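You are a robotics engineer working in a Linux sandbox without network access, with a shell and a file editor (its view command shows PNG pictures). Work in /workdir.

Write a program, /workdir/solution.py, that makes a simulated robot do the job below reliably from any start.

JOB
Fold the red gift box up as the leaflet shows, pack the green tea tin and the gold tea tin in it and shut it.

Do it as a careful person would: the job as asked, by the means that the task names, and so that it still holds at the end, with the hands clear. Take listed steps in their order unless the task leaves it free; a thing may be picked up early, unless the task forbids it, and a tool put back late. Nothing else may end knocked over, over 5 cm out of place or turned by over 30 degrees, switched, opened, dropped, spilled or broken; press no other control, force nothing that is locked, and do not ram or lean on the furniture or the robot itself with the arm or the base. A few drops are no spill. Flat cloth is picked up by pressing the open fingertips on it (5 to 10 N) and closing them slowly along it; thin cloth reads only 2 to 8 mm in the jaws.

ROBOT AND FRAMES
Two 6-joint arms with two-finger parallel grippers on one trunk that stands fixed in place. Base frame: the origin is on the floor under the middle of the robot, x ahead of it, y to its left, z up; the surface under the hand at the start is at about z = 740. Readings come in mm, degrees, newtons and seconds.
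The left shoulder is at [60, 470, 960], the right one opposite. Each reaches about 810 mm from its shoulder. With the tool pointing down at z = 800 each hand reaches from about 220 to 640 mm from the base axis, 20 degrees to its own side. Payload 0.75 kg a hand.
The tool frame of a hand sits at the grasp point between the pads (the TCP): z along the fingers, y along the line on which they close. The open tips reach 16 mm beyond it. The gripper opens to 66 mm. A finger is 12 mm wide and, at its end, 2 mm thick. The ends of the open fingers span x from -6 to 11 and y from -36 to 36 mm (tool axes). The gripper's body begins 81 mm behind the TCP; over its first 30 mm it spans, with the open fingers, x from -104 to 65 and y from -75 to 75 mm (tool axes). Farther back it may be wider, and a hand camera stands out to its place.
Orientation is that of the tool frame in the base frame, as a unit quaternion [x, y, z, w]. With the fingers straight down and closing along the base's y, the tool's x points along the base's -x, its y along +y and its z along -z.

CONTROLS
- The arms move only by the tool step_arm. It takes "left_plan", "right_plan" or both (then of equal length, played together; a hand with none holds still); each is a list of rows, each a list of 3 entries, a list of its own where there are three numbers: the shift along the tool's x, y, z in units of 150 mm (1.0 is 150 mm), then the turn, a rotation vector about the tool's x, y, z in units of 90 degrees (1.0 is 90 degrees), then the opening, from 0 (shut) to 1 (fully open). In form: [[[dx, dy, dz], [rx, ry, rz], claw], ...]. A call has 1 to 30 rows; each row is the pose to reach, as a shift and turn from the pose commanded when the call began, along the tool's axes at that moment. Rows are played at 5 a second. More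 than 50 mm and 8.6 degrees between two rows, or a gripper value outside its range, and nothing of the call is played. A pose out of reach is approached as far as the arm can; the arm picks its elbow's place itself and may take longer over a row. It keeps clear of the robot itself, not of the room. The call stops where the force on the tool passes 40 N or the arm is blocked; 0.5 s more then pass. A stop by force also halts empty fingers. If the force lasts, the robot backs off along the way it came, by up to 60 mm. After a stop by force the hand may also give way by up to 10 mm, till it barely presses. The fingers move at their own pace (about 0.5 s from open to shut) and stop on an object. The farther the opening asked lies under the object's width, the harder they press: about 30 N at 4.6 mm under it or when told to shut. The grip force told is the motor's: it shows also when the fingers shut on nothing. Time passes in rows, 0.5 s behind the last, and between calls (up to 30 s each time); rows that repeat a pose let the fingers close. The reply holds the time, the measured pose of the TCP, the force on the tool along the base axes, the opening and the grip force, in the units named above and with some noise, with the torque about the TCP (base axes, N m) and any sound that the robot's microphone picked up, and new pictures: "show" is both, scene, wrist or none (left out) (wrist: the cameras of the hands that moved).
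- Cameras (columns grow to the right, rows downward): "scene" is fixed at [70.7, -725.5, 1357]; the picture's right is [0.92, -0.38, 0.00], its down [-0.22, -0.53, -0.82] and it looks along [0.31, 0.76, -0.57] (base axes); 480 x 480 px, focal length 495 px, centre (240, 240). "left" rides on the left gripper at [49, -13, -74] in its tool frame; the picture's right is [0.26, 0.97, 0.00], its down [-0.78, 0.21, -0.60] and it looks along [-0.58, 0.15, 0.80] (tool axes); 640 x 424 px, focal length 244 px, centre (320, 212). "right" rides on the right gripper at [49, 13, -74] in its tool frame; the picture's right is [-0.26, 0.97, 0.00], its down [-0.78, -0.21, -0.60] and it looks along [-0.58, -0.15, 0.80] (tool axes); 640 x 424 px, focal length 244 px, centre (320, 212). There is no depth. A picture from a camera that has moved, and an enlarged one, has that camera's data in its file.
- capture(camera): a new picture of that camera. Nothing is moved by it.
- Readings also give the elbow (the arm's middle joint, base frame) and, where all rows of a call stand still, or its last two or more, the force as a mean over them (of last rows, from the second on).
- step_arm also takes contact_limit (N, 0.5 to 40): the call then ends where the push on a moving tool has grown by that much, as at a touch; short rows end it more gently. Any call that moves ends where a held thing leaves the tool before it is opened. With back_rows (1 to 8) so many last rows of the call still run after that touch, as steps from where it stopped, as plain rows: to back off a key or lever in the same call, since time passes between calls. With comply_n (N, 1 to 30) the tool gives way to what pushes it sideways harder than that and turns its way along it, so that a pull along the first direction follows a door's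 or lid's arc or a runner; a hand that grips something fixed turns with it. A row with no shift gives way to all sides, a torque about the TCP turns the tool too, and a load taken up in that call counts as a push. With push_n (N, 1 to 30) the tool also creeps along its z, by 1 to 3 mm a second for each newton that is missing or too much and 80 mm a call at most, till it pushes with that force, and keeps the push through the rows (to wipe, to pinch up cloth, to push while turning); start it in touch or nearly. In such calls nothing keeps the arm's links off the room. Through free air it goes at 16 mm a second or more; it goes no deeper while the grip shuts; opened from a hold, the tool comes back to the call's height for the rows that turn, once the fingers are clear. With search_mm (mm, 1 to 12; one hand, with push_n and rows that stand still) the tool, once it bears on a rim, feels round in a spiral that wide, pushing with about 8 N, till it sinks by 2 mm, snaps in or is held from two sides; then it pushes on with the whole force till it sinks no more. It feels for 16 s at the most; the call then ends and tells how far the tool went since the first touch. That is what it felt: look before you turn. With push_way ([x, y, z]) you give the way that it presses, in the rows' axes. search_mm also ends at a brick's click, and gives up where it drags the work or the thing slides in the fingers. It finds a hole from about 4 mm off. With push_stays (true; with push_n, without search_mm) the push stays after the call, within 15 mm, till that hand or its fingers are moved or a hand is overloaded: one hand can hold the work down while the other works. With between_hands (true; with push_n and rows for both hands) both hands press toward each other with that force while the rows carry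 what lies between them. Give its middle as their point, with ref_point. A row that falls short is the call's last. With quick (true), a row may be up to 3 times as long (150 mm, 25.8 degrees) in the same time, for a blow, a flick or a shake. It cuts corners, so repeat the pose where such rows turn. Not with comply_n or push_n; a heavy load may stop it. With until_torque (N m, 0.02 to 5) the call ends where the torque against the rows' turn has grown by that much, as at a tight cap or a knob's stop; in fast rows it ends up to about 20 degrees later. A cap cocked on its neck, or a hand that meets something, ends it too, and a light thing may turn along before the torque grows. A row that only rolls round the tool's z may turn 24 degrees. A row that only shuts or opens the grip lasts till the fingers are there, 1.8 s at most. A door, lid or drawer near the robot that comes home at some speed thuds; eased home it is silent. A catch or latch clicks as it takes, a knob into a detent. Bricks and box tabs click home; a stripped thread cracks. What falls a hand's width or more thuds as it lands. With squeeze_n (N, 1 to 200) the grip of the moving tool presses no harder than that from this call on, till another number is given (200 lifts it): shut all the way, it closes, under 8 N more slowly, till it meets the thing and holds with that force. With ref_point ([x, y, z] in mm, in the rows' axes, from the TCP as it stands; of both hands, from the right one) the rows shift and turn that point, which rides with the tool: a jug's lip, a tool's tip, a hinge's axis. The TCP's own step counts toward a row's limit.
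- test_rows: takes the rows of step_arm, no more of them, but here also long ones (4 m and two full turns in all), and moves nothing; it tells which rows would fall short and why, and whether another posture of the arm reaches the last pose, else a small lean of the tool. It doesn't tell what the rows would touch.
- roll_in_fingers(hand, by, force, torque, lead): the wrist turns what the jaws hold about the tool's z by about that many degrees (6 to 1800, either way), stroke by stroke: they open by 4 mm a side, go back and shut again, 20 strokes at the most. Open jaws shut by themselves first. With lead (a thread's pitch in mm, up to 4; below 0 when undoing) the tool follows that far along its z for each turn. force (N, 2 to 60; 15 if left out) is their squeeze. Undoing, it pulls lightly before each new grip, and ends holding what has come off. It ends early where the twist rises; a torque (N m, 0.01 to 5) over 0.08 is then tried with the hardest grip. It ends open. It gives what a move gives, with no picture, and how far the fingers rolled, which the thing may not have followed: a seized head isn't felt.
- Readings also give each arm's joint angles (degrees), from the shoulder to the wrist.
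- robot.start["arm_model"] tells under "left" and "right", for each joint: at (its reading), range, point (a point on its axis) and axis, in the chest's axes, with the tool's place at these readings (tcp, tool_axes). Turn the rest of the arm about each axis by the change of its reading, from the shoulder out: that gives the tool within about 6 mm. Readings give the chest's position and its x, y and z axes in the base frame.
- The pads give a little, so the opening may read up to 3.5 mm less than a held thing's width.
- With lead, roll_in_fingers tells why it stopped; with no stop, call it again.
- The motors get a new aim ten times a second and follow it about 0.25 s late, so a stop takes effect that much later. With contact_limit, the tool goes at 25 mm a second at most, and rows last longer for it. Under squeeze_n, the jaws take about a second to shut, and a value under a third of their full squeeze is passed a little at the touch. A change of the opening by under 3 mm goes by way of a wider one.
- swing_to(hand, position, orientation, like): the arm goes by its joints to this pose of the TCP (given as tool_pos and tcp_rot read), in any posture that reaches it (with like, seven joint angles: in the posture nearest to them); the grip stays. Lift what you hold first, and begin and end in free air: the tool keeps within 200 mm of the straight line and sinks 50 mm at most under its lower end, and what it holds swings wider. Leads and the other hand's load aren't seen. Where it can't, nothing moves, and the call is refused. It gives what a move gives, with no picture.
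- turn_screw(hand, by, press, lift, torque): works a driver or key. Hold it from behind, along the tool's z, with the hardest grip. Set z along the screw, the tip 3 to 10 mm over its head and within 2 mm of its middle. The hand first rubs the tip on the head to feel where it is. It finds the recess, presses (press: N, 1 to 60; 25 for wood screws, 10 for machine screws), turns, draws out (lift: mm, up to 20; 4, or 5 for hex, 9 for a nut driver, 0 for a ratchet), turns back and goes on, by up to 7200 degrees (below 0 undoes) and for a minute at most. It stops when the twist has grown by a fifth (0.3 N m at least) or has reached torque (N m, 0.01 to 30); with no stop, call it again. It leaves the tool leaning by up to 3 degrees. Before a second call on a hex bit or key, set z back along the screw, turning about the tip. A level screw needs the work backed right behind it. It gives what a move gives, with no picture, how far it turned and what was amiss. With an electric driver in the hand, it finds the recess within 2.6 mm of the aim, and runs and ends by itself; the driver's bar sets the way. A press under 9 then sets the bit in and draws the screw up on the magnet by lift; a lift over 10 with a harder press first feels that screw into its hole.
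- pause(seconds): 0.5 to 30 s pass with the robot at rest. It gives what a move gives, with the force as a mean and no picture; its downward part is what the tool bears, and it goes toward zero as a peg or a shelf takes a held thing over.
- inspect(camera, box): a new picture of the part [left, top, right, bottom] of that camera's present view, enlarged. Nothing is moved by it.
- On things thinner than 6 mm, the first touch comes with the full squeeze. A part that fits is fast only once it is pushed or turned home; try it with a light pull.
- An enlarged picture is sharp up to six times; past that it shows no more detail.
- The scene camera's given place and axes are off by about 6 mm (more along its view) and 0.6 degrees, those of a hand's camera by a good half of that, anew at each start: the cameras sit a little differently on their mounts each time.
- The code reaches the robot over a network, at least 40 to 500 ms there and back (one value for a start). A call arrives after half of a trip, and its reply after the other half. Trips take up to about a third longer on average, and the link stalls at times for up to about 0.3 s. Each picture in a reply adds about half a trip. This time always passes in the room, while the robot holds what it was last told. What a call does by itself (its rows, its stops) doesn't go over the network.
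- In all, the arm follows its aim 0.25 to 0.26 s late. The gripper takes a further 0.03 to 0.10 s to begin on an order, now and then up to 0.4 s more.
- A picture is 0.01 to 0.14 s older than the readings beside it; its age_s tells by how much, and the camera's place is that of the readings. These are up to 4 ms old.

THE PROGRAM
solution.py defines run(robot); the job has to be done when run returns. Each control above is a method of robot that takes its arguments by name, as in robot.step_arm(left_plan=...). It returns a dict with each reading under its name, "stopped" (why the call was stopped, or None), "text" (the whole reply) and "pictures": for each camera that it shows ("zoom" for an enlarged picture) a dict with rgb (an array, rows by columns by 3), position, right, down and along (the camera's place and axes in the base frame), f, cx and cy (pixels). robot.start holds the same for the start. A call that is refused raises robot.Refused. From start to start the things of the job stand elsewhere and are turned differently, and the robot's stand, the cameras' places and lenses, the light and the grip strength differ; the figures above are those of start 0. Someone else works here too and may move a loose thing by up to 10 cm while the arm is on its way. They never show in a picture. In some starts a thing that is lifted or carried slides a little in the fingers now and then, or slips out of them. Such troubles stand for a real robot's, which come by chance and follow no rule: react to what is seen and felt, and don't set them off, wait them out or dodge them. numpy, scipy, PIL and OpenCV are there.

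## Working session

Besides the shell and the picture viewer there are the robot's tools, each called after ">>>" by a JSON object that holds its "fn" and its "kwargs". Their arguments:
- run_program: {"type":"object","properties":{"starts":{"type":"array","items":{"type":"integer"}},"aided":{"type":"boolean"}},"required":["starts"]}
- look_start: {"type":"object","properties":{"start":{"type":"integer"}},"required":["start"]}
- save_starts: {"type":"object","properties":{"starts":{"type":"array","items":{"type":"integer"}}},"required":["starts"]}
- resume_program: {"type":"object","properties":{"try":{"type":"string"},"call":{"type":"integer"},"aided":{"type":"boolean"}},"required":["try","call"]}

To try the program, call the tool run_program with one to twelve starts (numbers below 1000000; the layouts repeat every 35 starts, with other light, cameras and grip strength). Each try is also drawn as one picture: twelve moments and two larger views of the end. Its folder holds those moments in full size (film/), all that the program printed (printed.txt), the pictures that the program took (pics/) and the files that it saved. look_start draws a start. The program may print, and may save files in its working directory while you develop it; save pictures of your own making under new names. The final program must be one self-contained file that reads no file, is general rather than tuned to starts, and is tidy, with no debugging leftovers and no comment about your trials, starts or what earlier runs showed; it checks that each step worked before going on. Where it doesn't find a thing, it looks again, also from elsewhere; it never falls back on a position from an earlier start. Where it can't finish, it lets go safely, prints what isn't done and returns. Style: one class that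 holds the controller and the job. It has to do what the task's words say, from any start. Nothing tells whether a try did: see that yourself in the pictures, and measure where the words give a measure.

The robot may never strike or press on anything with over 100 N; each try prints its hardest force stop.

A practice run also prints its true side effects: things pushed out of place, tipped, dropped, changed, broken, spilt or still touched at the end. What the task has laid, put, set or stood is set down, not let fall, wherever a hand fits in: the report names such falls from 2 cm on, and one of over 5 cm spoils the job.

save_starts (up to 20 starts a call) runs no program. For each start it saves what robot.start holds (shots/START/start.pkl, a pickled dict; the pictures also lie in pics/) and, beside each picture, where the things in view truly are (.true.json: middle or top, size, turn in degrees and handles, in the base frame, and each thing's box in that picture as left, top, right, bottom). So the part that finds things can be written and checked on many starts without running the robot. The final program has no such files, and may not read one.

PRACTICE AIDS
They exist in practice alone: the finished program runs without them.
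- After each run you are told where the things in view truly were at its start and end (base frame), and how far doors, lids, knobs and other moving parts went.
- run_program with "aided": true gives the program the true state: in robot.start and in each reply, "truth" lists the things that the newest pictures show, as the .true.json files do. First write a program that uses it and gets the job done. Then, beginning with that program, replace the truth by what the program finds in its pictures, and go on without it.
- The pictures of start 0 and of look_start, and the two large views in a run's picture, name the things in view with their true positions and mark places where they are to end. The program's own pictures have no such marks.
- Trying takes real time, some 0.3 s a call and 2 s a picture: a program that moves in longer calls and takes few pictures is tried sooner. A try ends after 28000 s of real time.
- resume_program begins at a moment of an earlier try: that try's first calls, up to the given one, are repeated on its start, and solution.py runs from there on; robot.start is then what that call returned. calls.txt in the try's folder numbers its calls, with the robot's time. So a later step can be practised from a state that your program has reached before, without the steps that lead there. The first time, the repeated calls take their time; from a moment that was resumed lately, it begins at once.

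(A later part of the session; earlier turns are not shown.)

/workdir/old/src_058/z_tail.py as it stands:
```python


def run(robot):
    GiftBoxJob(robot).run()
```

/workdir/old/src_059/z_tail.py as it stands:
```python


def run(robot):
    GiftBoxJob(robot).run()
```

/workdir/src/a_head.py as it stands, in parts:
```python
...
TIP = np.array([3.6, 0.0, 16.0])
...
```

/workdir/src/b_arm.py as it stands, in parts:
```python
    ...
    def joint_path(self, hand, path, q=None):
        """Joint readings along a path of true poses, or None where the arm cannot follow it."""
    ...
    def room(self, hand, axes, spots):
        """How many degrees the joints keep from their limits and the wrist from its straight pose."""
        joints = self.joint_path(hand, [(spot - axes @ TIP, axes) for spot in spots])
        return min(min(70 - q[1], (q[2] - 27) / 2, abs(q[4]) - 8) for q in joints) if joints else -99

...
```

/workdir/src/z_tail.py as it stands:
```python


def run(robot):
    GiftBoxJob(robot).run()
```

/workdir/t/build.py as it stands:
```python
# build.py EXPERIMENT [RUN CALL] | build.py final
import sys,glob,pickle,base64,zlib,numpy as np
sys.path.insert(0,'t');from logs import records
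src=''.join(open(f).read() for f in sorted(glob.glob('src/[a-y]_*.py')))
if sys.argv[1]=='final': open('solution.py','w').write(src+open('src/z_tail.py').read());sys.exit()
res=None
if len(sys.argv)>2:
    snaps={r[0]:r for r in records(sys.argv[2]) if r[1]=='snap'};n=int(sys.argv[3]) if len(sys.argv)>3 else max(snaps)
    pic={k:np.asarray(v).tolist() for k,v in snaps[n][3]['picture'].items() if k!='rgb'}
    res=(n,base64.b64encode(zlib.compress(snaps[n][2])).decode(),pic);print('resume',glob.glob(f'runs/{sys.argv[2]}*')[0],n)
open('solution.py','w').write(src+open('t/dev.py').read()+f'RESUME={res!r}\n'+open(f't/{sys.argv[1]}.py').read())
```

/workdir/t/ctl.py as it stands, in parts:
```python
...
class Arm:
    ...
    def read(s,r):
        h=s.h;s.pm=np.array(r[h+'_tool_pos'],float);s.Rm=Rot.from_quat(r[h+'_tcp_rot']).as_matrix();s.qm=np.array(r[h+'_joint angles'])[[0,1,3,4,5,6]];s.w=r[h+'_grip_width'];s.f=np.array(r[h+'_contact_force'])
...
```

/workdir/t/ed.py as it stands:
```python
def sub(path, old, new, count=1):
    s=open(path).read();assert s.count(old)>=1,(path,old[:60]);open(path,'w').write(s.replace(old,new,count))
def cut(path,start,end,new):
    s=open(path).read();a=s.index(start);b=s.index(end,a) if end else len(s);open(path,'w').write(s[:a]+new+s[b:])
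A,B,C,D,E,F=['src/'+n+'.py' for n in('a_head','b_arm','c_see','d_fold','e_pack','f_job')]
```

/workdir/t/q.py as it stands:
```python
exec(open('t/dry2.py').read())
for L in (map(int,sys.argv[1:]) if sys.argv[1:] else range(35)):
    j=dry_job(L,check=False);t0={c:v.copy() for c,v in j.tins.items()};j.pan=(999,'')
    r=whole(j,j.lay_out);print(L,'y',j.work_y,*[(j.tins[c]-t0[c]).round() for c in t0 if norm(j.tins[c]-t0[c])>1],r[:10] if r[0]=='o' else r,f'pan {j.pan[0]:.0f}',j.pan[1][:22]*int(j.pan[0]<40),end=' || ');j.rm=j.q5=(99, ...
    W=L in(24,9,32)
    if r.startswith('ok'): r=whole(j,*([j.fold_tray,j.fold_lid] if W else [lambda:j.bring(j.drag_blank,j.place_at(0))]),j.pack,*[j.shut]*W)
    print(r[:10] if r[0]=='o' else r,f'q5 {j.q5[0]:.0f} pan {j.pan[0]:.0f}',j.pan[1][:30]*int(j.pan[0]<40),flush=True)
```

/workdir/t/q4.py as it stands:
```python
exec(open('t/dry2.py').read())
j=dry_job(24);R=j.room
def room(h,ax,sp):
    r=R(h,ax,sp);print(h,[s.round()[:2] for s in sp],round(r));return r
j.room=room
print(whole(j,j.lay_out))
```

```bash
cd /workdir; cat src/e_pack.py; cat t/dry2.py; cat t/dev.py; cat t/s.sh
```

```text
    # ------------------------------------------------------------------ the tins

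    def hand_for(self, colour):
        """The hand on whose side of the back wall a tin lies."""
        return self.front_hand if self.in_box(vec(*self.tins[colour][:2], TABLE))[1] < 80 else self.lid_hand

    def tin_stance(self, hand, place, lean):
        """Closing across a tin and leaning along it, away from the shoulder; with no lean given, as reach asks."""
        way = place[:2] - self.arms[hand].points[0][:2]
        if lean is None:
            return attitude(heading(way), np.interp(norm(way), [400, 650], [5, 32]))
        return attitude(heading(way) + wrap(2 * (place[2] + 90 - heading(way))) / 2, lean)

    def seek_tins(self, colours):
        """Looks over the table at both sides of the box, from one place after another; gives the views taken."""
        views = []
        for x, y, tilt in ((440, 330, 8), (330, 330, 8), (460, 300, 28), (420, 430, 8), (440, 170, 8)):
            self.play({hand: self.over(hand, vec(x, side * y, TABLE + 250), attitude(0, tilt), grip=1, height=250)
                       for hand, side in SIDE_OF.items()}, True)
            views += [self.take(hand) for hand in HANDS]
            for colour in list(colours):
                place = self.find_tin(colour, views[-2:])
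                if place is not None:
                    self.tins[colour], colours = place, set(colours) - {colour}
            if not colours:
                return views
        raise Failure(f"the {' and the '.join(colours)} tin cannot be found")

    def close_in(self, colour, heights, lean=None, height=85.0):
        """Brings a hand down over a tin, looking at it from each height in turn, and again if it has been moved."""
        left_to_do = list(heights)
        for _ in range(len(heights) + 7):
            hand, place = self.hand_for(colour), self.tins[colour]
            axes = self.tin_stance(hand, place, lean)
            to = vec(*place[:2], TABLE + left_to_do[0]) + 0.3 * (left_to_do[0] - 30) * axes[:, 0] * [1, 1, 0]
            self.move_over(hand, to, axes, grip=1, height=height if len(left_to_do) >= len(heights) else 0)
            found, height = self.find_tin(colour, [self.take(hand)]), 85.0
            if found is None:
                if left_to_do[0] < 160:
                    left_to_do = [160, *heights]
                else:
                    self.seek_tins([colour])
                    self.stand_back(250)
                    left_to_do, height = list(heights), 250.0
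                continue
            self.tins[colour] = found
            steady = norm(found[:2] - place[:2]) < 20 and abs(wrap(2 * (found[2] - place[2]))) < 30
            left_to_do = left_to_do[1:] if steady else list(heights)
            if not left_to_do:
                return hand
        raise Failure(f"the {colour} tin does not keep its place")

    def draw_tin(self, colour, slide):
        """Draws a tin over the table under the shut fingers."""
        hand = self.close_in(colour, [90])
        spot, axes = vec(*self.tins[colour][:2], TABLE + TIN_HEIGHT), self.aim(hand)[1]
        to, tip = spot + [*slide, 0], self.fingertip(axes)
        self.move_over(hand, spot + 10 * UP, axes, tip, 0)
        self.play({hand: self.press(hand, spot, 13)})
        self.play({hand: self.route(hand, dict(push=6 * unit(to - spot) - 13 * UP, rows=2),
                                    dict(to=to, ref=tip, speed=6), dict(rows=2), *self.rise(hand, 0))})
        self.tins[colour][:2] = to[:2]
        self.close_in(colour, [90])

    def pick_tin(self, colour, lean):
        """Takes a tin by its long sides; one that lies too far out is drawn nearer first."""
        for _ in range(3):
            x, y = self.tins[colour][:2] - self.arms[self.hand_for(colour)].points[0][:2]
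            if np.hypot(x, y) > 535:
                self.draw_tin(colour, vec(np.sqrt(max(510 ** 2 - y ** 2, 250 ** 2)) - x, 0))
        hand = self.close_in(colour, [90, 34], lean)
        place = self.tins[colour]
        spot, axes = vec(*place[:2], TABLE + GRASP_HEIGHT), self.tin_stance(hand, place, lean)
        self.go(hand, spot + 22 * UP, axes, free=True, rows=2)
        self.go(hand, spot, speed=5)
        if self.point(hand)[2] > spot[2] + 6:
            raise Failure(f"a finger has landed on the {colour} tin")
        self.go(hand, grip=0, rows=4)
        if not self.holds_tin(hand):
            raise Failure(f"the {colour} tin is not in the fingers")
        return hand

    def holds_tin(self, hand):
        return self.arms[hand].grip == 0 and 50 < self.arms[hand].width < 59

    def lower_tin(self, hand, spot, axes, height):
        """Carries the held tin at a height and lowers it to a spot; tells whether it has come down there."""
        self.move_over(hand, spot + 65 * UP, axes, height=height)
        self.go(hand, spot, speed=7)
        return self.point(hand)[2] < spot[2] + 14

    def pack_tin(self, colour, slot, attempt):
        """Lays a tin on the box's floor at an x; if that fails, it goes back to where it lay."""
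        lean = 18 if self.hand_for(colour) == self.front_hand else 12
        hand = self.pick_tin(colour, lean)
        (at, axes), height = self.aim(hand), 90 if hand == self.front_hand else 240
        spot = self.on_box(slot, 3, CARD + GRASP_HEIGHT)
        try:
            if not self.lower_tin(hand, spot, self.behind(hand, lean), height):
                raise Failure(f"the {colour} tin has landed on something")
        except Failure:
            if self.holds_tin(hand):
                self.lower_tin(hand, at + axes @ TIP, axes, height)
            raise
        self.go(hand, grip=60.5 / OPENING, rows=4)
        self.play({hand: self.route(hand, dict(to=spot + 28 * UP, speed=5), dict(to=spot + 70 * UP, speed=15))})
        self.tins[colour] = vec(*spot[:2], self.state[SLOT["box"]][2])
        self.stand_back(height)
        self.move_over(self.front_hand, self.on_box(0, -50, 220), self.behind(self.front_hand, 14))
        view = self.look(self.front_hand)[0]
        for colour in filter(self.packed, self.tins):
            found = self.find_tin(colour, [view])
            if found is None:
                self.seek_tins([colour])
            else:
                self.tins[colour] = found

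    def packed(self, colour):
        """Whether a tin lies clear of the walls, and of where wings and flap will come."""
        corners = np.array([self.in_box(corner) for corner in self.tin_corners(self.tins[colour])])
        return np.abs(corners[:, 0]).max() < 74 and -69 < corners[:, 1].min() and corners[:, 1].max() < 79
# offline dry run of the whole job: no pictures, perfect tracking
exec(open('t/lib.py').read());exec(open('t/hand.py').read())
import inspect
from scipy.spatial import cKDTree
TR=pickle.load(open('t/truth0.pkl','rb'))
EDGE=[-448,-430,-440,-532,-524,-560,-462,-476,-506,-420,-540,-545,-492,-498,-502,-404,-494,-540,-535,-486,-490,-416,-564,-486,-372,-512,-500,-446,-498,-498,-520,-504,-590,-504,-410]
class Dry(GiftBoxJob):
    check=False;holding=None;pan=(999,'')
    def send(s,commands):
        for h in commands:
            a=s.arms[h];a.read_q=a.q.copy();a.width=66*a.grip or (54 if 'tin' in s.stack() else 8.4);a.read_pose=s.forward(a,a.q)[:2]
        s.rows.append(len(next(iter(commands.values()))));return True
    def stack(s): return '<'.join(f.function+(f':{f.lineno}' if 0 else '') for f in inspect.stack(0)[2:9] if f.function not in('<module>','play','work','go','move_over','<lambda>','achieve','whole','send'))
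    def take(s,n): return None
    def look(s,*a,**k): return [None]
    def glance(s,hand,scan=()):
        if list(scan)==['lid']: return
        for n in scan:
            if s.angle(n)==6: s.state[SLOT[n]]=12
    def note(s,r):
        if not hasattr(s.arms['left'],'read_q'): GiftBoxJob.note(s,r)
    def find_tin(s,c,v):
        pass
        return s.tins[c].copy()
    def seat_front(s,a):
        GiftBoxJob.seat_front(s,a)
        if a==2: s.heard+='click click'
    def withdraw(s): raise RuntimeError(s.fail)
    def play(s,paths,*a,**k):
        q5=99;room=99;worst={}
        for h in paths:
            Q=s.joint_path(h,paths[h])
            if Q is None: s.fail=h+' '+s.stack();raise Failure('reach')
            Q=np.array(Q);q5=min(q5,np.abs(Q[:,4]).min());room=min(room,(70-Q[:,1]).min(),((Q[:,2]-27)/2).min(),(175-np.abs(Q[:,[3,5]])).min()/2)
        if q5<s.q5[0]: s.q5=(q5,s.stack())
        if room<s.rm[0]: s.rm=(room,s.stack())
        for h in paths:
            if h=='right' and hasattr(s,'edge'):
                for r in paths[h]:
                    H=hand_points(66*r[2],-1);P=r[0]+H[:,:3]@r[1].T
                    d=np.hypot(np.maximum(abs(P[:,1]-s.edge+28)-2,0),np.maximum(P[:,2]-878,0))
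                    if d.min()<s.pan[0]: s.pan=(d.min(),PART[int(H[d.argmin(),3])]+' '+s.stack())
        if s.check:
            for n in range(0,max(map(len,paths.values()))):
                Ps=[]
                for h in HANDS:
                    r=paths[h][min(n,len(paths[h])-1)] if h in paths else (*s.aim(h),s.arms[h].grip)
                    c,P=clearance(s,h,*r[:3]);Ps.append(P)
                    for col,pl in s.tins.items():
                        L=(P-vec(*pl[:2],750))@turn(pl[2]*UP);c[col,'any']=np.linalg.norm(np.maximum(abs(L)-[28,60,10],0),axis=1).min()
                    if s.check=='tins': c={k:v for k,v in c.items() if k[1]=='any' and 'tin' not in s.stack()}
                    for key,d in c.items(): worst[(h[0],)+key]=min(worst.get((h[0],)+key,99),d)
                worst['hands',]=min(worst.get(('hands',),99),cKDTree(Ps[0]).query(Ps[1])[0].min()-8)
            bad={' '.join(k):round(d) for k,d in worst.items() if d<(3 if k[-1]=='finger' else 6)}
            bad={k:v for k,v in bad.items() if s.seen.get(k)!=v};s.seen.update(bad)
            if bad or (q5<10 and s.check!='tins'): print('   ',s.stack(),f'q5={q5:.0f}',bad)
        return GiftBoxJob.play(s,paths,*a,**k)
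def dry_job(layout,box=None,check=False):
    st=pickle.load(open(f'shots/{layout}/start.pkl','rb'));t=TR[layout]
    j=Dry(SimpleNamespace(start=st,p=print,pause=lambda **k:None));j.check=check;j.rows=[];j.seen={};j.q5=(99,'');j.rm=(99,'')
    b=t['red gift box'];j.state[30:33]=box if box is not None else b['centre'][:2]+[b['yaw']]
    j.tins={c:vec(*t[c+' tea tin']['centre'][:2],t[c+' tea tin']['yaw']) for c in('green','gold')}
    j.far=1 if j.along_box(1,0)[0]>0 else -1;j.sides='+-'[::j.far];j.front_hand,j.lid_hand=HANDS[::-j.far]
    j.check=False;j.edge=EDGE[layout];X,Y=MAP[...,0],MAP[...,1]
    j.free=(Y>j.edge)&(Y<j.edge+1000)&(X>240)&~((X>(524 if layout==32 else 590))&(abs(Y-j.edge-560)<230))
    for x,y,z,az,tilt,roll in SURVEY: j.play({h:j.line(h,vec(x,s*y+j.on_box(0,65)[1]/2,z),attitude(s*az,tilt,s*roll)) for h,s in SIDE_OF.items()},True)
    j.seek_tins(['green']);j.check=check;j.q5=(99,'')
    return j
def whole(j,*steps):
    try:
        for s in steps: s()
        return f'ok room {j.rm[0]:.0f} {j.rm[1]} | q5 {j.q5[0]:.0f} {j.q5[1]} | {sum(j.rows)/5+len(j.rows):.0f}s'
    except (RuntimeError,Failure) as e: return f'FAIL {e} {getattr(j,"fail","")}'

# ---- development aids
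import sys, pickle, base64, zlib, time, traceback, builtins
np.set_printoptions(precision=1, suppress=True, linewidth=200)
NAME={'right side':'side+','left side':'side-','right front ear':'front ear+','left front ear':'front ear-','right back ear':'back ear+','left back ear':'back ear-','front wall':'front','wall top':'top','inner wall':'inner','back wall':'back','lid':'lid','right lid wing':'wing+','left lid wing':'wing-','lid flap':'flap'}
SHORT={n:''.join(w[0] for w in n.split())+n[-1] if n[-1] in '+-' else n for n in CREASES}
OVERRIDE=False
def truth_of(r):
    T={x['name'].replace('red gift box ',''):x for x in r.get('truth') or []};b=T.get('red gift box')
    return (b['centre'][:2]+[b['yaw'],b['tilt']] if b else None),{NAME[k]:v['now'] for k,v in T.items() if k in NAME},T
def pack_view(v):
    p=dict(v.picture);p['rgb']=cv2.imencode('.png',p['rgb'])[1]
    return dict(name=v.name,picture=p,q=getattr(v,'q',None),width=getattr(v,'width',None),n=getattr(v,'n',0))
def unpack_view(j,d):
    p=dict(d['picture']);p['rgb']=cv2.imdecode(p['rgb'],1);v=j.make_view(d['name'],p);v.q,v.width,v.n=d['q'],d['width'],d['n'];return v
class Spy:
    def __init__(s,robot,n=0):
        s.r=robot;s.start=robot.start;s.n=n;s.Refused=robot.Refused;s.job=None;s.out=open('out.txt','w');s.log=open('log.pkl','wb');s.truth={};s.last={};s.clock=0
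    def p(s,*a): builtins.print(f'[{s.n}]',*a,file=s.out,flush=True)
    def keep(s,*a): pickle.dump((s.n,*a),s.log);s.log.flush()
    def __getattr__(s,name):
        def f(**k):
            try: r=getattr(s.r,name)(**k)
            except s.Refused as e: s.p('  > REFUSED',str(e)[:200]);raise
            s.n+=1;s.last=r;s.clock=r.get('clock',s.clock)
            for l in r['text'].split('\n'):
                if name in('step_arm','pause') and not l.startswith(('stops so far','left_','right_','chest','clock','left joints','right joints','truth')): s.p('  >',l[:220])
            if name=='step_arm':
                for h in HANDS:
                    F=norm(r.get(h+'_contact_force',[0,0,0]))
                    if F>29: s.p('  FORCE',h,round(F),sys._getframe(1).f_back.f_back.f_code.co_name,sys._getframe(4).f_code.co_name)
            if r.get('truth') and r.get('pictures'): s.truth.update({x['name']:x for x in r['truth']})
            return r
        return f
    def snap(s,tag=''):
        s.keep('snap',pickle.dumps({k:v for k,v in s.job.__dict__.items() if k not in('robot','outline','scene')}),pack_view(s.job.scene));s.p('SNAP',tag,f't={s.clock:.0f}')
def print(*a,**k):
    if SPY: SPY[0].p('PRINT',*a)
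    builtins.print(*a,**k)
SPY=[]
def angles(a): return ' '.join(f'{SHORT[n]}={a[n]:.0f}' for n in CREASES if n in a and abs(a[n])>1.5)
def est(j): j.robot.p('   E',j.state[SLOT['box']],angles({n:j.angle(n) for n in CREASES}))
def judge(j,override=True):
    """compares the estimate with the truth seen since truth was cleared"""
    b,a,T=truth_of({'truth':list(j.robot.truth.values())})
    if not a: est(j);return
    d=j.state[SLOT['box']]-b[:3] if b else np.zeros(3);d[2]=wrap(d[2]);bad=[]
    j.robot.p('   T',b,angles(a),'| err',d,angles({n:j.angle(n)-v for n,v in a.items() if abs(j.angle(n)-v)>3}))
    if norm(d[:2])>10 or abs(d[2])>2.5:
        bad.append('box')
        if OVERRIDE and override: j.state[SLOT['box']]-=d
    for n,v in a.items():
        if abs(j.angle(n)-v)>12:
            bad.append(n)
            if OVERRIDE and override: j.expect(n,v,3)
    if bad: j.robot.p('   VISION MISS',bad)
def wrap_dev():
    G=GiftBoxJob;look,find_tin,achieve,take,take_close,survey=G.look,G.find_tin,G.achieve,G.take,G.take_close,G.survey
    def w_take(j,n): v=take(j,n);v.n=j.robot.n;j.robot.keep('view',pack_view(v),j.robot.last.get('truth'));return v
    def w_close(j,P): v=take_close(j,P);v.n=j.robot.n;j.robot.keep('view',pack_view(v),j.robot.last.get('truth'));return v
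    def w_look(j,*h,**k):
        before=(j.state.copy(),j.covariance.copy());j.robot.truth={};t=time.process_time();V=look(j,*h,**k)
        j.robot.keep('look',before,h,k,[v.n for v in V],list(j.robot.truth.values()),j.state.copy());judge(j);return V
    def w_tin(j,c,V):
        f=find_tin(j,c,V);t=j.robot.truth.get(c+' tea tin');j.robot.keep('tin',c,[v.n for v in V],j.state.copy(),t,f)
        if t:
            tp=vec(*t['centre'][:2],t['yaw']);d=None if f is None else vec(*(f-tp)[:2],wrap(2*(f-tp)[2])/2)
            j.robot.p('   TIN',c,t['centre'],t['yaw'],t['tilt'],'err',d,'' if d is not None and norm(d[:2])<11 and abs(d[2])<5 else 'TIN MISS')
        else: j.robot.p('   TIN',c,f)
        return f
    def w_achieve(j,what,action,done,*a,**k):
        def act(attempt):
            j.robot.snap(f'{what} #{attempt}');action(attempt)
        return achieve(j,what,act,done,*a,**k)
    def w_survey(j):
        survey(j);judge(j);j.robot.p('   offsets',*[j.offsets(h) for h in HANDS],'table end',j.place_at(0,200)[0]+200)
    pry=G.pry
    def w_pry(j,hand,cr,edge,*a):
        n=j.robot.n;pry(j,hand,cr,edge,*a)
        if j.robot.n-n>14: j.robot.p('PRY repeated',edge,j.robot.n-n)
    G.pry=w_pry
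    G.look,G.find_tin,G.achieve,G.take,G.take_close,G.survey=w_look,w_tin,w_achieve,w_take,w_close,w_survey
def where(j,h,ref=TIP,tag=''):
    at,ax=j.aim(h);j.robot.p(tag,h,'box',j.in_box(j.point(h,ref)),'aim',j.in_box(at+ax@ref),'q',j.arms[h].read_q.round(0),'w',j.arms[h].width)
def begin(robot):
    wrap_dev();spy=Spy(robot,RESUME[0] if RESUME else 0);SPY.append(spy);j=GiftBoxJob.__new__(GiftBoxJob)
    if RESUME:
        j.__dict__.update(pickle.loads(zlib.decompress(base64.b64decode(RESUME[1]))));j.robot=spy;j.outline=j.outline_samples()
        p=dict(RESUME[2]);p['rgb']=np.zeros((480,480,3),'u1');j.scene=j.make_view('scene',p)
    else:
        j.__init__(spy);spy.keep('start',robot.start)
    spy.job=j;return j
def run(robot):
    j=begin(robot)
    try: experiment(j)
    except Exception: j.robot.p(traceback.format_exc()[-900:])
    j.robot.snap('end');j.robot.p('cpu',time.process_time())
def cheat(j,cam='left'):
    j.robot.truth={};v=j.take(cam);judge(j,False);return v
def miss(j,h,tip):
    at,ax=j.aim(h);return j.point(h,tip)-at-ax@tip
def rep(j,h,tip,tag):
    if 'DRY' in globals(): return
    o=HANDS[1-HANDS.index(h)];R=turn(-j.state[SLOT['box']][2]*UP)
    j.robot.p(tag,'tip',j.in_box(j.point(h,tip)),'miss',R@miss(j,h,tip),'other',R@miss(j,o,TIP),'F',R@np.array(j.robot.last.get(h+'_contact_force',[0,0,0])),'w',j.arms[h].width)
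# s.sh RUN : short summary of all starts of a run
for d in runs/$1*; do echo "== $d $(grep -o 'table end.*' $d/out.txt) slips $(grep -c PRY $d/out.txt)"; grep -E "MISS|PRINT|>|#[1-9]|Trace|Error|SNAP end" $d/out.txt | grep -v "heard: click, click" | grep -v "None TIN MISS" | cut -c1-190 | head -${2:-12}; grep " T " $d/out.txt | tail -1 | cut -c1-200; done; date +%H:%M
```

```bash
cd /workdir; cat src/c_see.py
```

```text
    # ------------------------------------------------------------------ seeing the box

    def box_frames(self, state=None):
        """For each panel the rotation and shift from the flat blank (z = 0 in mid card) to the base frame."""
        state = self.state if state is None else state
        x, y, yaw = state[SLOT["box"]]
        frames = {"floor": (turn(yaw * UP), vec(x, y, TABLE + CARD / 2))}
        for name in CREASES:
            parent, pivot, axis, _ = PANELS[name]
            (axes, at), pivot, fold = frames[parent], vec(*pivot, 0), turn(state[SLOT[name]] * vec(*axis, 0))
            frames[name] = (axes @ fold, at + axes @ (pivot - fold @ pivot))
        return frames

    def on_box(self, x, y, z=0.0):
        """A point of the box frame in the base frame."""
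        box = self.state[SLOT["box"]]
        return turn(box[2] * UP) @ vec(x, y, z) + vec(box[0], box[1], TABLE)

    def in_box(self, point):
        return turn(-self.state[SLOT["box"]][2] * UP) @ (point - self.on_box(0, 0))

    def along_box(self, x, y, z=0.0):
        return self.on_box(x, y, z) - self.on_box(0, 0)

    def angle(self, name):
        return self.state[SLOT[name]]

    def expect(self, name, angle, spread):
        """Forgets what was known of a crease."""
        slot = SLOT[name]
        self.state[slot] = angle
        self.covariance[slot, :] = self.covariance[:, slot] = 0
        self.covariance[slot, slot] = spread ** 2

    @staticmethod
    def outline_samples():
        """Points along the panels' edges: panel numbers, places and directions."""
        rows = []
        for number, name in enumerate(NAMES):
            corners = np.array(PANELS[name][3], float)
            for a, b in zip(corners, np.roll(corners, -1, 0)):
                count = int(norm(b - a) / 4.5)
                rows += [(number, *(a + (b - a) * (k + 0.5) / count), 0, *unit(b - a), 0) for k in range(count)]
        rows = np.array(rows)
        return SimpleNamespace(panel=rows[:, 0].astype(int), at=rows[:, 1:4], along=rows[:, 4:7])

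    @staticmethod
    def faces(camera, frames):
        """The frames of those faces of the panels that a camera sees; the card's cut edges are not red."""
        return [(axes, at + CARD / 2 * axes[:, 2] * np.sign((camera.at - at) @ axes[:, 2]))
                for axes, at in frames.values()]

    def outline_points(self, camera, frames):
        axes, at = (np.array(part)[self.outline.panel] for part in zip(*self.faces(camera, frames)))
        return np.einsum("nij,nj->ni", axes, self.outline.at) + at, np.einsum("nij,nj->ni", axes, self.outline.along)

    def make_view(self, name, picture):
        rgb = cv2.GaussianBlur(picture["rgb"].astype(np.float32), (0, 0), 0.7)
        bright = rgb.max(2)
        red = (rgb[..., 0] - rgb[..., 1:].max(2)) / (bright + 12)
        view = SimpleNamespace(name=name, picture=picture, rgb=rgb, bright=bright, red=red, slack=np.zeros(6),
                               card=(red > 0.3).astype(np.float32) - ((red < 0.22) & (bright > 70)))
        if name in HANDS:
            view.q, view.width = self.arms[name].read_q.copy(), self.arms[name].width
        return view

    def take(self, name):
        reply = self.robot.capture(camera=name)
        self.note(reply)
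        return self.make_view(name, reply["pictures"][name])

    def take_close(self, points):
        """An enlarged view of the scene camera's, of some points and what lies round them."""
        pixels, size = project(self.camera(self.scene), points)[0], vec(*self.scene.red.shape[::-1])
        half = min(np.ptp(pixels, axis=0).max() / 2 + 25, size.min() / 2)
        middle = np.clip((pixels.min(0) + pixels.max(0)) / 2, half, size - half)
        reply = self.robot.inspect(camera="scene", box=[int(edge) for edge in (*(middle - half), *(middle + half))])
        return self.make_view("scene", reply["pictures"]["zoom"])

    def camera(self, view, state=None):
        """The camera of a view; slack is what this one picture's place differs by from the model's."""
        own, picture = (self.state if state is None else state)[SLOT[view.name]], view.picture
        if view.name in HANDS:
            tool_at, tool_axes = self.forward(self.arms[view.name], view.q + own[:6])[:2]
            flip = SIDE_OF[view.name]
            at = tool_at + tool_axes @ (CAMERA_AT * [1, flip, 1] + own[6:9])
            axes = tool_axes @ turn(own[9:]) @ (CAMERA_AXES * np.outer([1, flip, 1], [flip, 1, 1]))
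        else:
            at = picture["position"] + own[:3]
            axes = turn(own[3:]) @ np.array([picture["right"], picture["down"], picture["along"]]).T
        return SimpleNamespace(at=at + view.slack[:3], axes=turn(view.slack[3:]) @ axes, f=picture["f"],
                               centre=vec(picture["cx"], picture["cy"]) - 0.5)

    def silhouette(self, camera, frames, shape, scale):
        """The box's mask, at a multiple of the picture's size."""
        mask = np.zeros((scale * shape[0], scale * shape[1]), np.uint8)
        for name, (axes, at) in zip(NAMES, self.faces(camera, frames)):
            corners = np.array(PANELS[name][3]) @ axes[:, :2].T + at
            depth, kept = (corners - camera.at) @ camera.axes[:, 2] - 8, []
            for k in range(len(corners)):
                if depth[k - 1] * depth[k] < 0:
                    kept.append(corners[k] + (corners[k - 1] - corners[k]) * depth[k] / (depth[k] - depth[k - 1]))
                if depth[k] > 0:
                    kept.append(corners[k])
            if len(kept) > 2:
                pixels = scale * (project(camera, np.array(kept))[0] + 0.5) - 0.5
                cv2.fillPoly(mask, [np.round(8 * pixels).astype(np.int32)], 1, shift=3)
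        return mask

    def match_outline(self, view, camera, frames, reach):
        """Samples on the box's silhouette, the edges found near them in the picture, and their normals."""
        points, along = self.outline_points(camera, frames)
        pixels, depth = project(camera, points)
        tangent = project(camera, points + along)[0] - pixels
        normal = tangent[:, ::-1] * [1, -1] / (np.linalg.norm(tangent, axis=1)[:, None] + 1e-9)
        size = np.array(view.red.shape[::-1])
        mask = self.silhouette(camera, frames, view.red.shape, 2)

        def covered(distance):
            spot = np.clip(np.round(2 * (pixels + normal * distance) + 0.5).astype(int), 0, 2 * size - 1)
            return mask[spot[:, 1], spot[:, 0]] > 0

        ahead, behind = (covered(s) | covered(2.5 * s) | covered(4 * s) for s in (1, -1))
        seen = (depth > 20) & np.all((pixels > 3) & (pixels < size - 4), axis=1)
        chosen = np.flatnonzero(seen & ((~ahead & covered(-1)) | (~behind & covered(1))))
        normal[ahead] *= -1
        if not len(chosen):
            return chosen, np.zeros((0, 2)), np.zeros((0, 2))
        steps = np.arange(-reach - 3, reach + 3.01, 0.5)
        ray = pixels[chosen, None] + normal[chosen, None] * steps[:, None]
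        red, bright = sample(view.red, ray), sample(view.bright, ray)
        level = 0.45 * (red[:, :-10] + red[:, 10:])
        edge = ((red[:, :-10] > 0.36) & (red[:, 10:] < 0.25) & (bright[:, 10:] > 0.55 * bright[:, :-10])
                & (red[:, 4:-6] >= level) & (red[:, 5:-5] < level))
        found = edge.any(1)
        rows, k = np.flatnonzero(found), np.where(edge, np.abs(steps[5:-5]), 1e9).argmin(1)[found]
        before, after = red[rows, k + 4], red[rows, k + 5]
        distance = steps[k + 4] + 0.5 * (before - level[rows, k]) / (before - after)
        chosen = chosen[found]
        return chosen, pixels[chosen] + normal[chosen] * distance[:, None], normal[chosen]

    def linearise(self, view, state, frames, reach):
        """Pixel misses of a view and their derivatives by the state and by the view's slack."""
        camera = self.camera(view, state)
        chosen, edges, normal = self.match_outline(view, camera, frames, reach)
        points = self.outline_points(camera, frames)[0][chosen]
        pixels, depth = project(camera, points)
        local = np.c_[normal * camera.f, -np.sum(normal * (pixels - camera.centre), 1)] / depth[:, None]
        by_point = local @ camera.axes.T
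        by_camera = -np.c_[by_point, np.radians(np.cross(points - camera.at, by_point))]
        by_state = np.zeros((len(chosen), STATE_SIZE))
        for slot in range(STATE_SIZE)[SLOT[view.name]]:
            moved = self.camera(view, state + 0.01 * (np.arange(STATE_SIZE) == slot))
            by_state[:, slot] = by_camera @ np.r_[moved.at - camera.at, turn_of(moved.axes @ camera.axes.T)] / 0.01
        by_state[:, SLOT["box"]] = np.c_[by_point[:, :2],
                                         np.radians(np.cross(points - frames["floor"][1], by_point)[:, 2])]
        for number, name in enumerate(NAMES):
            own = self.outline.panel[chosen] == number
            while name != "floor" and own.any():
                (parent, pivot, axis, _), (axes, at) = PANELS[name], frames[name]
                lever = np.cross(points[own] - axes @ vec(*pivot, 0) - at, by_point[own])
                by_state[own, SLOT[name]] = np.radians(lever @ axes @ vec(*axis, 0))
                name = parent
        return np.sum((pixels - edges) * normal, 1), by_state, by_camera

    def fit(self, views, reaches, guess=None):
        """Refines the state by the box's outline in some views; gives the new state and its covariance."""
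        state = (self.state if guess is None else guess).copy()
        size = STATE_SIZE + 6 * len(views)
        prior = np.zeros((size, size))
        prior[:STATE_SIZE, :STATE_SIZE] = np.linalg.inv(self.covariance)
        slack = [[1.2] * 3 + [0.25] * 3 if view.name in HANDS else [0.3] * 3 + [0.02] * 3 for view in views]
        prior[STATE_SIZE:, STATE_SIZE:] = np.diag(np.ravel(slack) ** -2.0)
        for view in views:
            view.slack = np.zeros(6)
        for reach in reaches:
            frames, misses, slopes = self.box_frames(state), [], []
            for k, view in enumerate(views):
                miss, by_state, by_slack = self.linearise(view, state, frames, reach)
                slope = np.zeros((len(miss), size))
                slope[:, :STATE_SIZE], slope[:, STATE_SIZE + 6 * k:STATE_SIZE + 6 * k + 6] = by_state, by_slack
                misses.append(miss)
                slopes.append(slope)
            miss, slope, step = np.concatenate(misses), np.vstack(slopes), np.zeros(size)
            strayed = np.concatenate([state - self.state] + [view.slack for view in views])
            for _ in range(4):
                weight = 1 / (1 + ((miss + slope @ step) / (reach / 3)) ** 2) / (1 + reach / 3) ** 2
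                information = prior + slope.T @ (slope * weight[:, None])
                step = -np.linalg.solve(information, prior @ strayed + slope.T @ (weight * miss))
            state += step[:STATE_SIZE]
            for k, view in enumerate(views):
                view.slack = view.slack + step[STATE_SIZE + 6 * k:][:6]
        return state, np.linalg.inv(information)[:STATE_SIZE, :STATE_SIZE]

    def agreement(self, views, state):
        """How many more red pixels than other ones the box covers; the dark robot does not count."""
        frames = self.box_frames(state)
        return sum(float(np.sum(view.card * self.silhouette(self.camera(view, state), frames, view.red.shape, 1)))
                   for view in views)

    def update(self, views, tries=1, reaches=(16, 12, 8, 5, 3, 3)):
        """Takes views into the estimate, from the best of several first guesses."""
        random, results = np.random.default_rng(0), []
        for guess in [self.state, *random.multivariate_normal(self.state, self.covariance, tries - 1)]:
            state, covariance = self.fit(views, reaches, guess)
            results.append((self.agreement(views, state), state, covariance))
        _, self.state, self.covariance = max(results, key=lambda result: result[0])

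    def look(self, *hands, shift=3.0, scan=(), earlier=None):
        """Finds the box anew. The creases in scan may stand far from what is expected, or as in an earlier state."""
        self.covariance[SLOT["box"], SLOT["box"]] += np.diag(np.square([shift, shift, shift / 2]))
        views = [self.take(hand) for hand in hands]
        views.append(self.take_close(self.outline_points(self.camera(self.scene), self.box_frames())[0]))
        slots = np.r_[SLOT["box"], [SLOT[name] for name in scan]].astype(int)
        steps, expected, reaches = vec(4, 4, 1.5, *[5] * len(scan)), self.state.copy(), (12, 8, 5, 3, 3)

        def score(state):
            return self.agreement(views, state) - 25 * np.abs((state - expected)[slots] / steps).sum()

        def placed(values):
            state = expected.copy()
            state[slots] = values
            return state

        def rating(values):
            possible = all(-60 < angle < STOPS.get(name, 125) for name, angle in zip(scan, values[3:]))
            return score(placed(values)) if possible else -np.inf

        guesses = [expected[slots]] + [earlier[slots] for _ in scan[:1] if earlier is not None]
        found = max((climb(rating, guess, steps, (16, 8, 4, 2, 1)) for guess in guesses), key=rating)
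        moved = np.abs(found - expected[slots]) > 1.5 * steps
        best = self.fit(views, reaches)
        if moved.any():
            to_beat = score(best[0])
            self.state[slots[moved]] = found[moved]
            self.covariance[slots[moved], slots[moved]] += (2 * steps[moved]) ** 2
            other = self.fit(views, reaches)
            best = other if score(other[0]) > to_beat else best
        self.state, self.covariance = best
        return views

    def glance(self, hand, scan=()):
        """A look in the middle of a step, which cannot go on if the box has been moved."""
        before = self.state[SLOT["box"]].copy()
        self.look(hand, shift=1.5, scan=scan)
        if np.any(np.abs(self.state[SLOT["box"]] - before) > [15, 15, 6]):
            raise Failure("the box is not where it was")

    def calibrate_mount(self, view):
        """Finds how a hand's camera sits, from the edges of the open fingers' tips."""
        slots = np.arange(STATE_SIZE)[SLOT[view.name]][6:]
        at, axes = self.forward(self.arms[view.name], view.q + self.offsets(view.name))[:2]
        points, along = [], []
        for side in (1, -1):
            for a, b in np.array(FINGER_EDGES):
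                for part in np.linspace(0.2, 0.8, 8):
                    points.append(at + axes @ ((a + part * (b - a) + [0, view.width / 2, 0]) * [1, side, 1]))
                    along.append(axes @ (unit(b - a) * [1, side, 1]))
        points, along, light = np.array(points), np.array(along), np.log(view.bright + 10)

        def seen_with(mount):
            state = self.state.copy()
            state[slots] = mount
            return project(self.camera(view, state), points)[0], project(self.camera(view, state), points + along)[0]

        mount = self.state[slots].copy()
        pixels, ahead = seen_with(mount)
        normal = (ahead - pixels)[:, ::-1] * [1, -1] / np.linalg.norm(ahead - pixels, axis=1)[:, None]
        shifts = np.mgrid[-36:37, -36:37].reshape(2, -1).T
        edges = np.zeros_like(pixels)
        for half in (slice(0, 24), slice(24, 48)):
            normal[half] *= np.sign(np.sum(normal[half] * (pixels[half] - pixels[half].mean(0)), 1))[:, None]
            spots = pixels[half] + shifts[:, None]
            contrast = sample(light, spots + 2.5 * normal[half]) - sample(light, spots - 2.5 * normal[half])
            edges[half] = spots[np.nansum(np.minimum(contrast, 0.7), 1).argmax()]
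        steps = np.arange(-5, 5.01, 0.25)
        rise = np.diff(sample(view.bright, edges[:, None] + normal[:, None] * steps[:, None]))
        rise = np.maximum(rise - 0.5 * rise.max(1, keepdims=True), 0) + 1e-9
        edges += normal * (rise @ (steps[1:] - 0.125) / rise.sum(1))[:, None]
        prior = np.linalg.inv(self.covariance[np.ix_(slots, slots)])
        for scale in (10, 3, 1, 1):
            misses = np.array([np.sum((seen_with(mount + 0.01 * nudge)[0] - edges) * normal, 1)
                               for nudge in np.eye(7, 6, -1)])
            miss, slope = misses[0], (misses[1:] - misses[0]).T / 0.01
            weight = 0.25 / (1 + (miss / scale) ** 2)
            information = prior + slope.T @ (slope * weight[:, None])
            mount -= np.linalg.solve(information, prior @ (mount - self.state[slots]) + slope.T @ (weight * miss))
        if np.mean(np.abs(miss) < 1.2) < 0.75:
            return False
        self.state[slots], self.covariance[np.ix_(slots, slots)] = mount, np.linalg.inv(information)
        return True

    def find_shape(self, views, evidence, outlines, height, yaws):
        """Where some flat outlines best cover what the views' evidence shows at a height: score, x, y and yaw."""
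        cell, total, weight = 6.0, 0, 0
        xs, ys = np.meshgrid(np.arange(60, 860, cell), np.arange(-700, 700, cell))
        for view, image in zip(views, evidence):
            pixels, depth = project(self.camera(view), np.stack([xs, ys, 0 * xs + TABLE + height], -1))
            seen = np.nan_to_num(sample(image, pixels)) * (depth > 0) * (1.0 if view.name == "scene" else 0.6)
            total, weight = total + seen, weight + np.abs(seen)
        ground, best = np.pad(total / np.maximum(weight, 0.6), 60).astype(np.float32), (-1e9,)
        for yaw in yaws:
            shape = np.zeros((121, 121), np.float32)
            for corners in outlines:
                spots = np.array(corners) @ turn(yaw * UP)[:2, :2].T / cell + 60
                cv2.fillPoly(shape, [np.round(spots * 8).astype(np.int32)], 1, shift=3)
            _, score, _, (column, row) = cv2.minMaxLoc(cv2.matchTemplate(ground, shape, cv2.TM_CCORR))
            best = max(best, (score / shape.sum(), xs[row, column], ys[row, column], yaw))
        return best[0], vec(*best[1:])

    def on_map(self, view, image):
        """An image of a view, laid out on the map of the table."""
        pixels, depth = project(self.camera(view), MAP)
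        return sample(image.astype(np.float32), np.where(depth[..., None] > 0, pixels, -9))

    def table_colour(self, views):
        """The logarithm of the table's colour, as the views of one camera show it round the blank."""
        middle = (np.abs(MAP[..., 0] - 445) < 65) & (np.abs(MAP[..., 1]) < 360)
        colours = [self.on_map(view, view.rgb)[middle & (self.on_map(view, (view.bright > 80) & (view.red < 0.2)) == 1)]
                   for view in views]
        return np.log(np.median(np.vstack(colours), 0) + 8)

    def free_table(self, views):
        """The map of where any view shows the table's colour, the blank or a tin."""
        free = False
        for view in views:
            camera, (red, _, blue) = self.camera(view), (np.log(view.rgb + 8) - self.table[view.name]).transpose(2, 0, 1)
            shown = self.silhouette(camera, self.box_frames(), red.shape, 1)
            shown |= (view.bright > 80) & (view.red < 0.2) & (red - blue > -0.13)
            free |= self.on_map(view, shown) > 0.5
        for place in self.tins.values():
            free |= self.footprint(place, 10)
        return cv2.morphologyEx(free.astype(np.uint8), cv2.MORPH_CLOSE, np.ones((3, 3), np.uint8)) > 0

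    @staticmethod
    def footprint(place, margin):
        """The map of what a tin covers, with a margin."""
        own = (MAP - vec(*place[:2], TABLE)) @ turn(place[2] * UP)
        return np.all(np.abs(own[..., :2]) < np.max(TIN_OUTLINE, 0) + margin, -1)

    # ------------------------------------------------------------------ seeing the tins

    def tin_evidence(self, view, colour):
        """1 where a view shows a tin's colour or its label, -1 where it shows something else, 0 on the robot."""
        red, green, blue = (np.log(view.rgb + 8) - self.table[view.name]).transpose(2, 0, 1)
        yellow = green - blue
        tint = (np.minimum(green - red - 0.2, yellow + 0.25) if colour == "green" else
                np.minimum(yellow - 0.22, red - green + 0.16))
        tint -= np.maximum(60 - view.bright, 0) / 150
        hidden = (view.bright < 70) & (view.red < 0.3) | (yellow < -0.1) & (view.red < 0.15)
        evidence = np.clip(tint / 0.12, np.where(hidden, 0, np.where(view.red > 0.3, -0.2, -1)), 1).astype(np.float32)
        patches = cv2.morphologyEx((tint > 0.04).astype(np.uint8), cv2.MORPH_OPEN, np.ones((3, 3), np.uint8))
        filled = np.zeros_like(patches)
        for patch in cv2.findContours(patches, cv2.RETR_EXTERNAL, cv2.CHAIN_APPROX_SIMPLE)[0]:
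            cv2.fillConvexPoly(filled, cv2.convexHull(patch), 1)
        return np.where(cv2.erode(filled, np.ones((3, 3), np.uint8)), np.float32(1), evidence)

    @staticmethod
    def tin_corners(place, floor=0.0):
        corners = np.array([(x, y, z) for x, y in TIN_OUTLINE for z in (floor, floor + TIN_HEIGHT)])
        return corners @ turn(place[2] * UP).T + vec(*place[:2], TABLE)

    def find_tin(self, colour, views):
        """The x, y and yaw of a tin that lies flat, from the first view that shows most of it, or None."""
        for view in views:
            evidence, camera = self.tin_evidence(view, colour), self.camera(view)
            share, place = self.find_shape([view], [evidence], [TIN_OUTLINE], TIN_HEIGHT - 4, range(0, 180, 10))
            if share > 0.42:
                sums = np.pad(evidence, 1).cumsum(1)
                floor = CARD * np.all(np.abs(self.in_box(vec(*place[:2], TABLE))[:2]) < 80)
                return climb(lambda place: enclosed(sums, project(camera, self.tin_corners(place, floor))[0] + 1),
                             place, vec(0.25, 0.25, 0.25), (16, 8, 4, 2, 1))
        return None
```

```bash
cd /workdir; cat > t/e1.py <<'EOF'
exec(open('t/ed.py').read())
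sub(B,"joints = self.joint_path(hand, [(spot - axes @ TIP, axes) for spot in spots])","joints = self.joint_path(hand, [(spot - axes @ TIP, axes) for spot in spots], self.arms[hand].at)")
EOF
python3 t/e1.py; cat t/lib.py | head -20; python3 t/build.py all; python3 t/q4.py; python3 t/q.py 24 21 15 34 9 32 1 2 8 0
```

```text
import glob,sys,json
exec(''.join(open(f).read() for f in sorted(glob.glob('src/[a-y]_*.py')))+open('t/dev.py').read())
sys.path.insert(0,'t');from mont import mont;from logs import records
def offline(s):
    st=pickle.load(open(f'shots/{s}/start.pkl','rb')) if isinstance(s,int) else s
    return GiftBoxJob(SimpleNamespace(start=st,p=print))
def overlay(j,view,state=None):
    im=np.ascontiguousarray(view.picture['rgb']).copy();cam=j.camera(view,state);P,d=project(cam,j.outline_points(cam,j.box_frames(state))[0])
    for p in P[d>10]:
        if abs(p).max()<2000: cv2.circle(im,(int(round(p[0])),int(round(p[1]))),0,(0,255,255),-1)
    return im
def load(run):
    """a job with the last snapshot's attributes, the packed views by call, and all records"""
    R=list(records(run));snap=[r for r in R if r[1]=='snap'];st=[r for r in R if r[1]=='start']
    if snap:
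        j=GiftBoxJob.__new__(GiftBoxJob);j.__dict__.update(pickle.loads(snap[-1][2]));j.outline=j.outline_samples();j.robot=SimpleNamespace(p=print);j.scene=unpack_view(j,snap[-1][3])
    else: j=offline(st[0][2])
    return j,{r[0]:r[2] for r in R if r[1]=='view'},R
def true_state(j,truth):
    b,a,T=truth_of({'truth':truth});s=j.state.copy()
left [array([516., 311.]), array([459., 230.]), array([403., 150.])] 26
left [array([516., 311.]), array([459., 230.]), array([403., 150.])] 25
left [array([516., 311.]), array([459., 230.]), array([403., 150.])] 29
left [array([518., 361.]), array([460., 280.]), array([403., 200.])] 25
left [array([518., 361.]), array([460., 280.]), array([403., 200.])] 27
left [array([518., 361.]), array([460., 280.]), array([403., 200.])] 29
right [array([508.,  91.]), array([456.,  11.]), array([403., -70.])] -99
right [array([508.,  91.]), array([456.,  11.]), array([403., -70.])] -99
right [array([508.,  91.]), array([456.,  11.]), array([403., -70.])] -99
right [array([506.,  41.]), array([455., -39.]), array([ 403., -120.])] -99
right [array([506.,  41.]), array([455., -39.]), array([ 403., -120.])] -99
right [array([506.,  41.]), array([455., -39.]), array([ 403., -120.])] -99
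right [array([505.,  -9.]), array([454., -89.]), array([ 403., -170.])] 2
right [array([505.,  -9.]), array([454., -89.]), array([ 403., -170.])] 9
right [array([505.,  -9.]), array([454., -89.]), array([ 403., -170.])] -99
ok room 9 hold<drag_blank<bring<lay_out | q5 21 pick_tin<clear_tin<lay_out | 78s
24 y 40 [220.   0.   5.] ok room 9  pan 15 rail pick_tin<clear_ti || ok room 8  q5 19 pan 2 rail close_in<draw_tin<pick_ti
21 y 40 [  0. -60. -60.] ok room 15 pan 23 rail clear_tin<lay_out || ok room 11 q5 20 pan 23 rail pick_tin<pack_tin<pack
15 y 40 [130. -10.   0.] ok room 7  pan 48  || ok room 11 q5 13 pan 37 stalk stand_back<bring
34 y 40 [130. -20.  50.] ok room 19 pan 26 rail clear_tin<lay_out || ok room 11 q5 13 pan 26 rail pick_tin<pack_tin<pack
9 y 0 [ 0.  0. 25.] ok room 19 pan 86  || ok room 7  q5 17 pan 47 
32 y 0 [20. 20. 42.] ok room 16 pan 85  || ok room 10 q5 15 pan 36 stalk pick_tin<pack_tin<pack
1 y 40 [  0. -70. -48.] ok room 23 pan 39 rail clear_tin<lay_out || ok room 10 q5 10 pan 39 rail pick_tin<pack_tin<pack
2 y 40 [  0. -30. -19.] ok room 16 pan 49  || ok room 11 q5 7 pan 46 
8 y 30 [  0. -30.  76.] ok room 18 pan 68  || ok room 10 q5 19 pan 74 
0 y 40 [  0. -10. -58.] ok room 11 pan 50  || ok room 11 q5 27 pan 50 
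```

```bash
cd /workdir; python3 t/build.py all; python3 -c "import ast;ast.parse(open('solution.py').read())"; ls runs | tail -3; tail -5 solution.py
```

```text
059_start9
060_start22
061_start9
    if 'DRY' in globals(): return
    o=HANDS[1-HANDS.index(h)];R=turn(-j.state[SLOT['box']][2]*UP)
    j.robot.p(tag,'tip',j.in_box(j.point(h,tip)),'miss',R@miss(j,h,tip),'other',R@miss(j,o,TIP),'F',R@np.array(j.robot.last.get(h+'_contact_force',[0,0,0])),'w',j.arms[h].width)
RESUME=None
def experiment(j): j.run()
```

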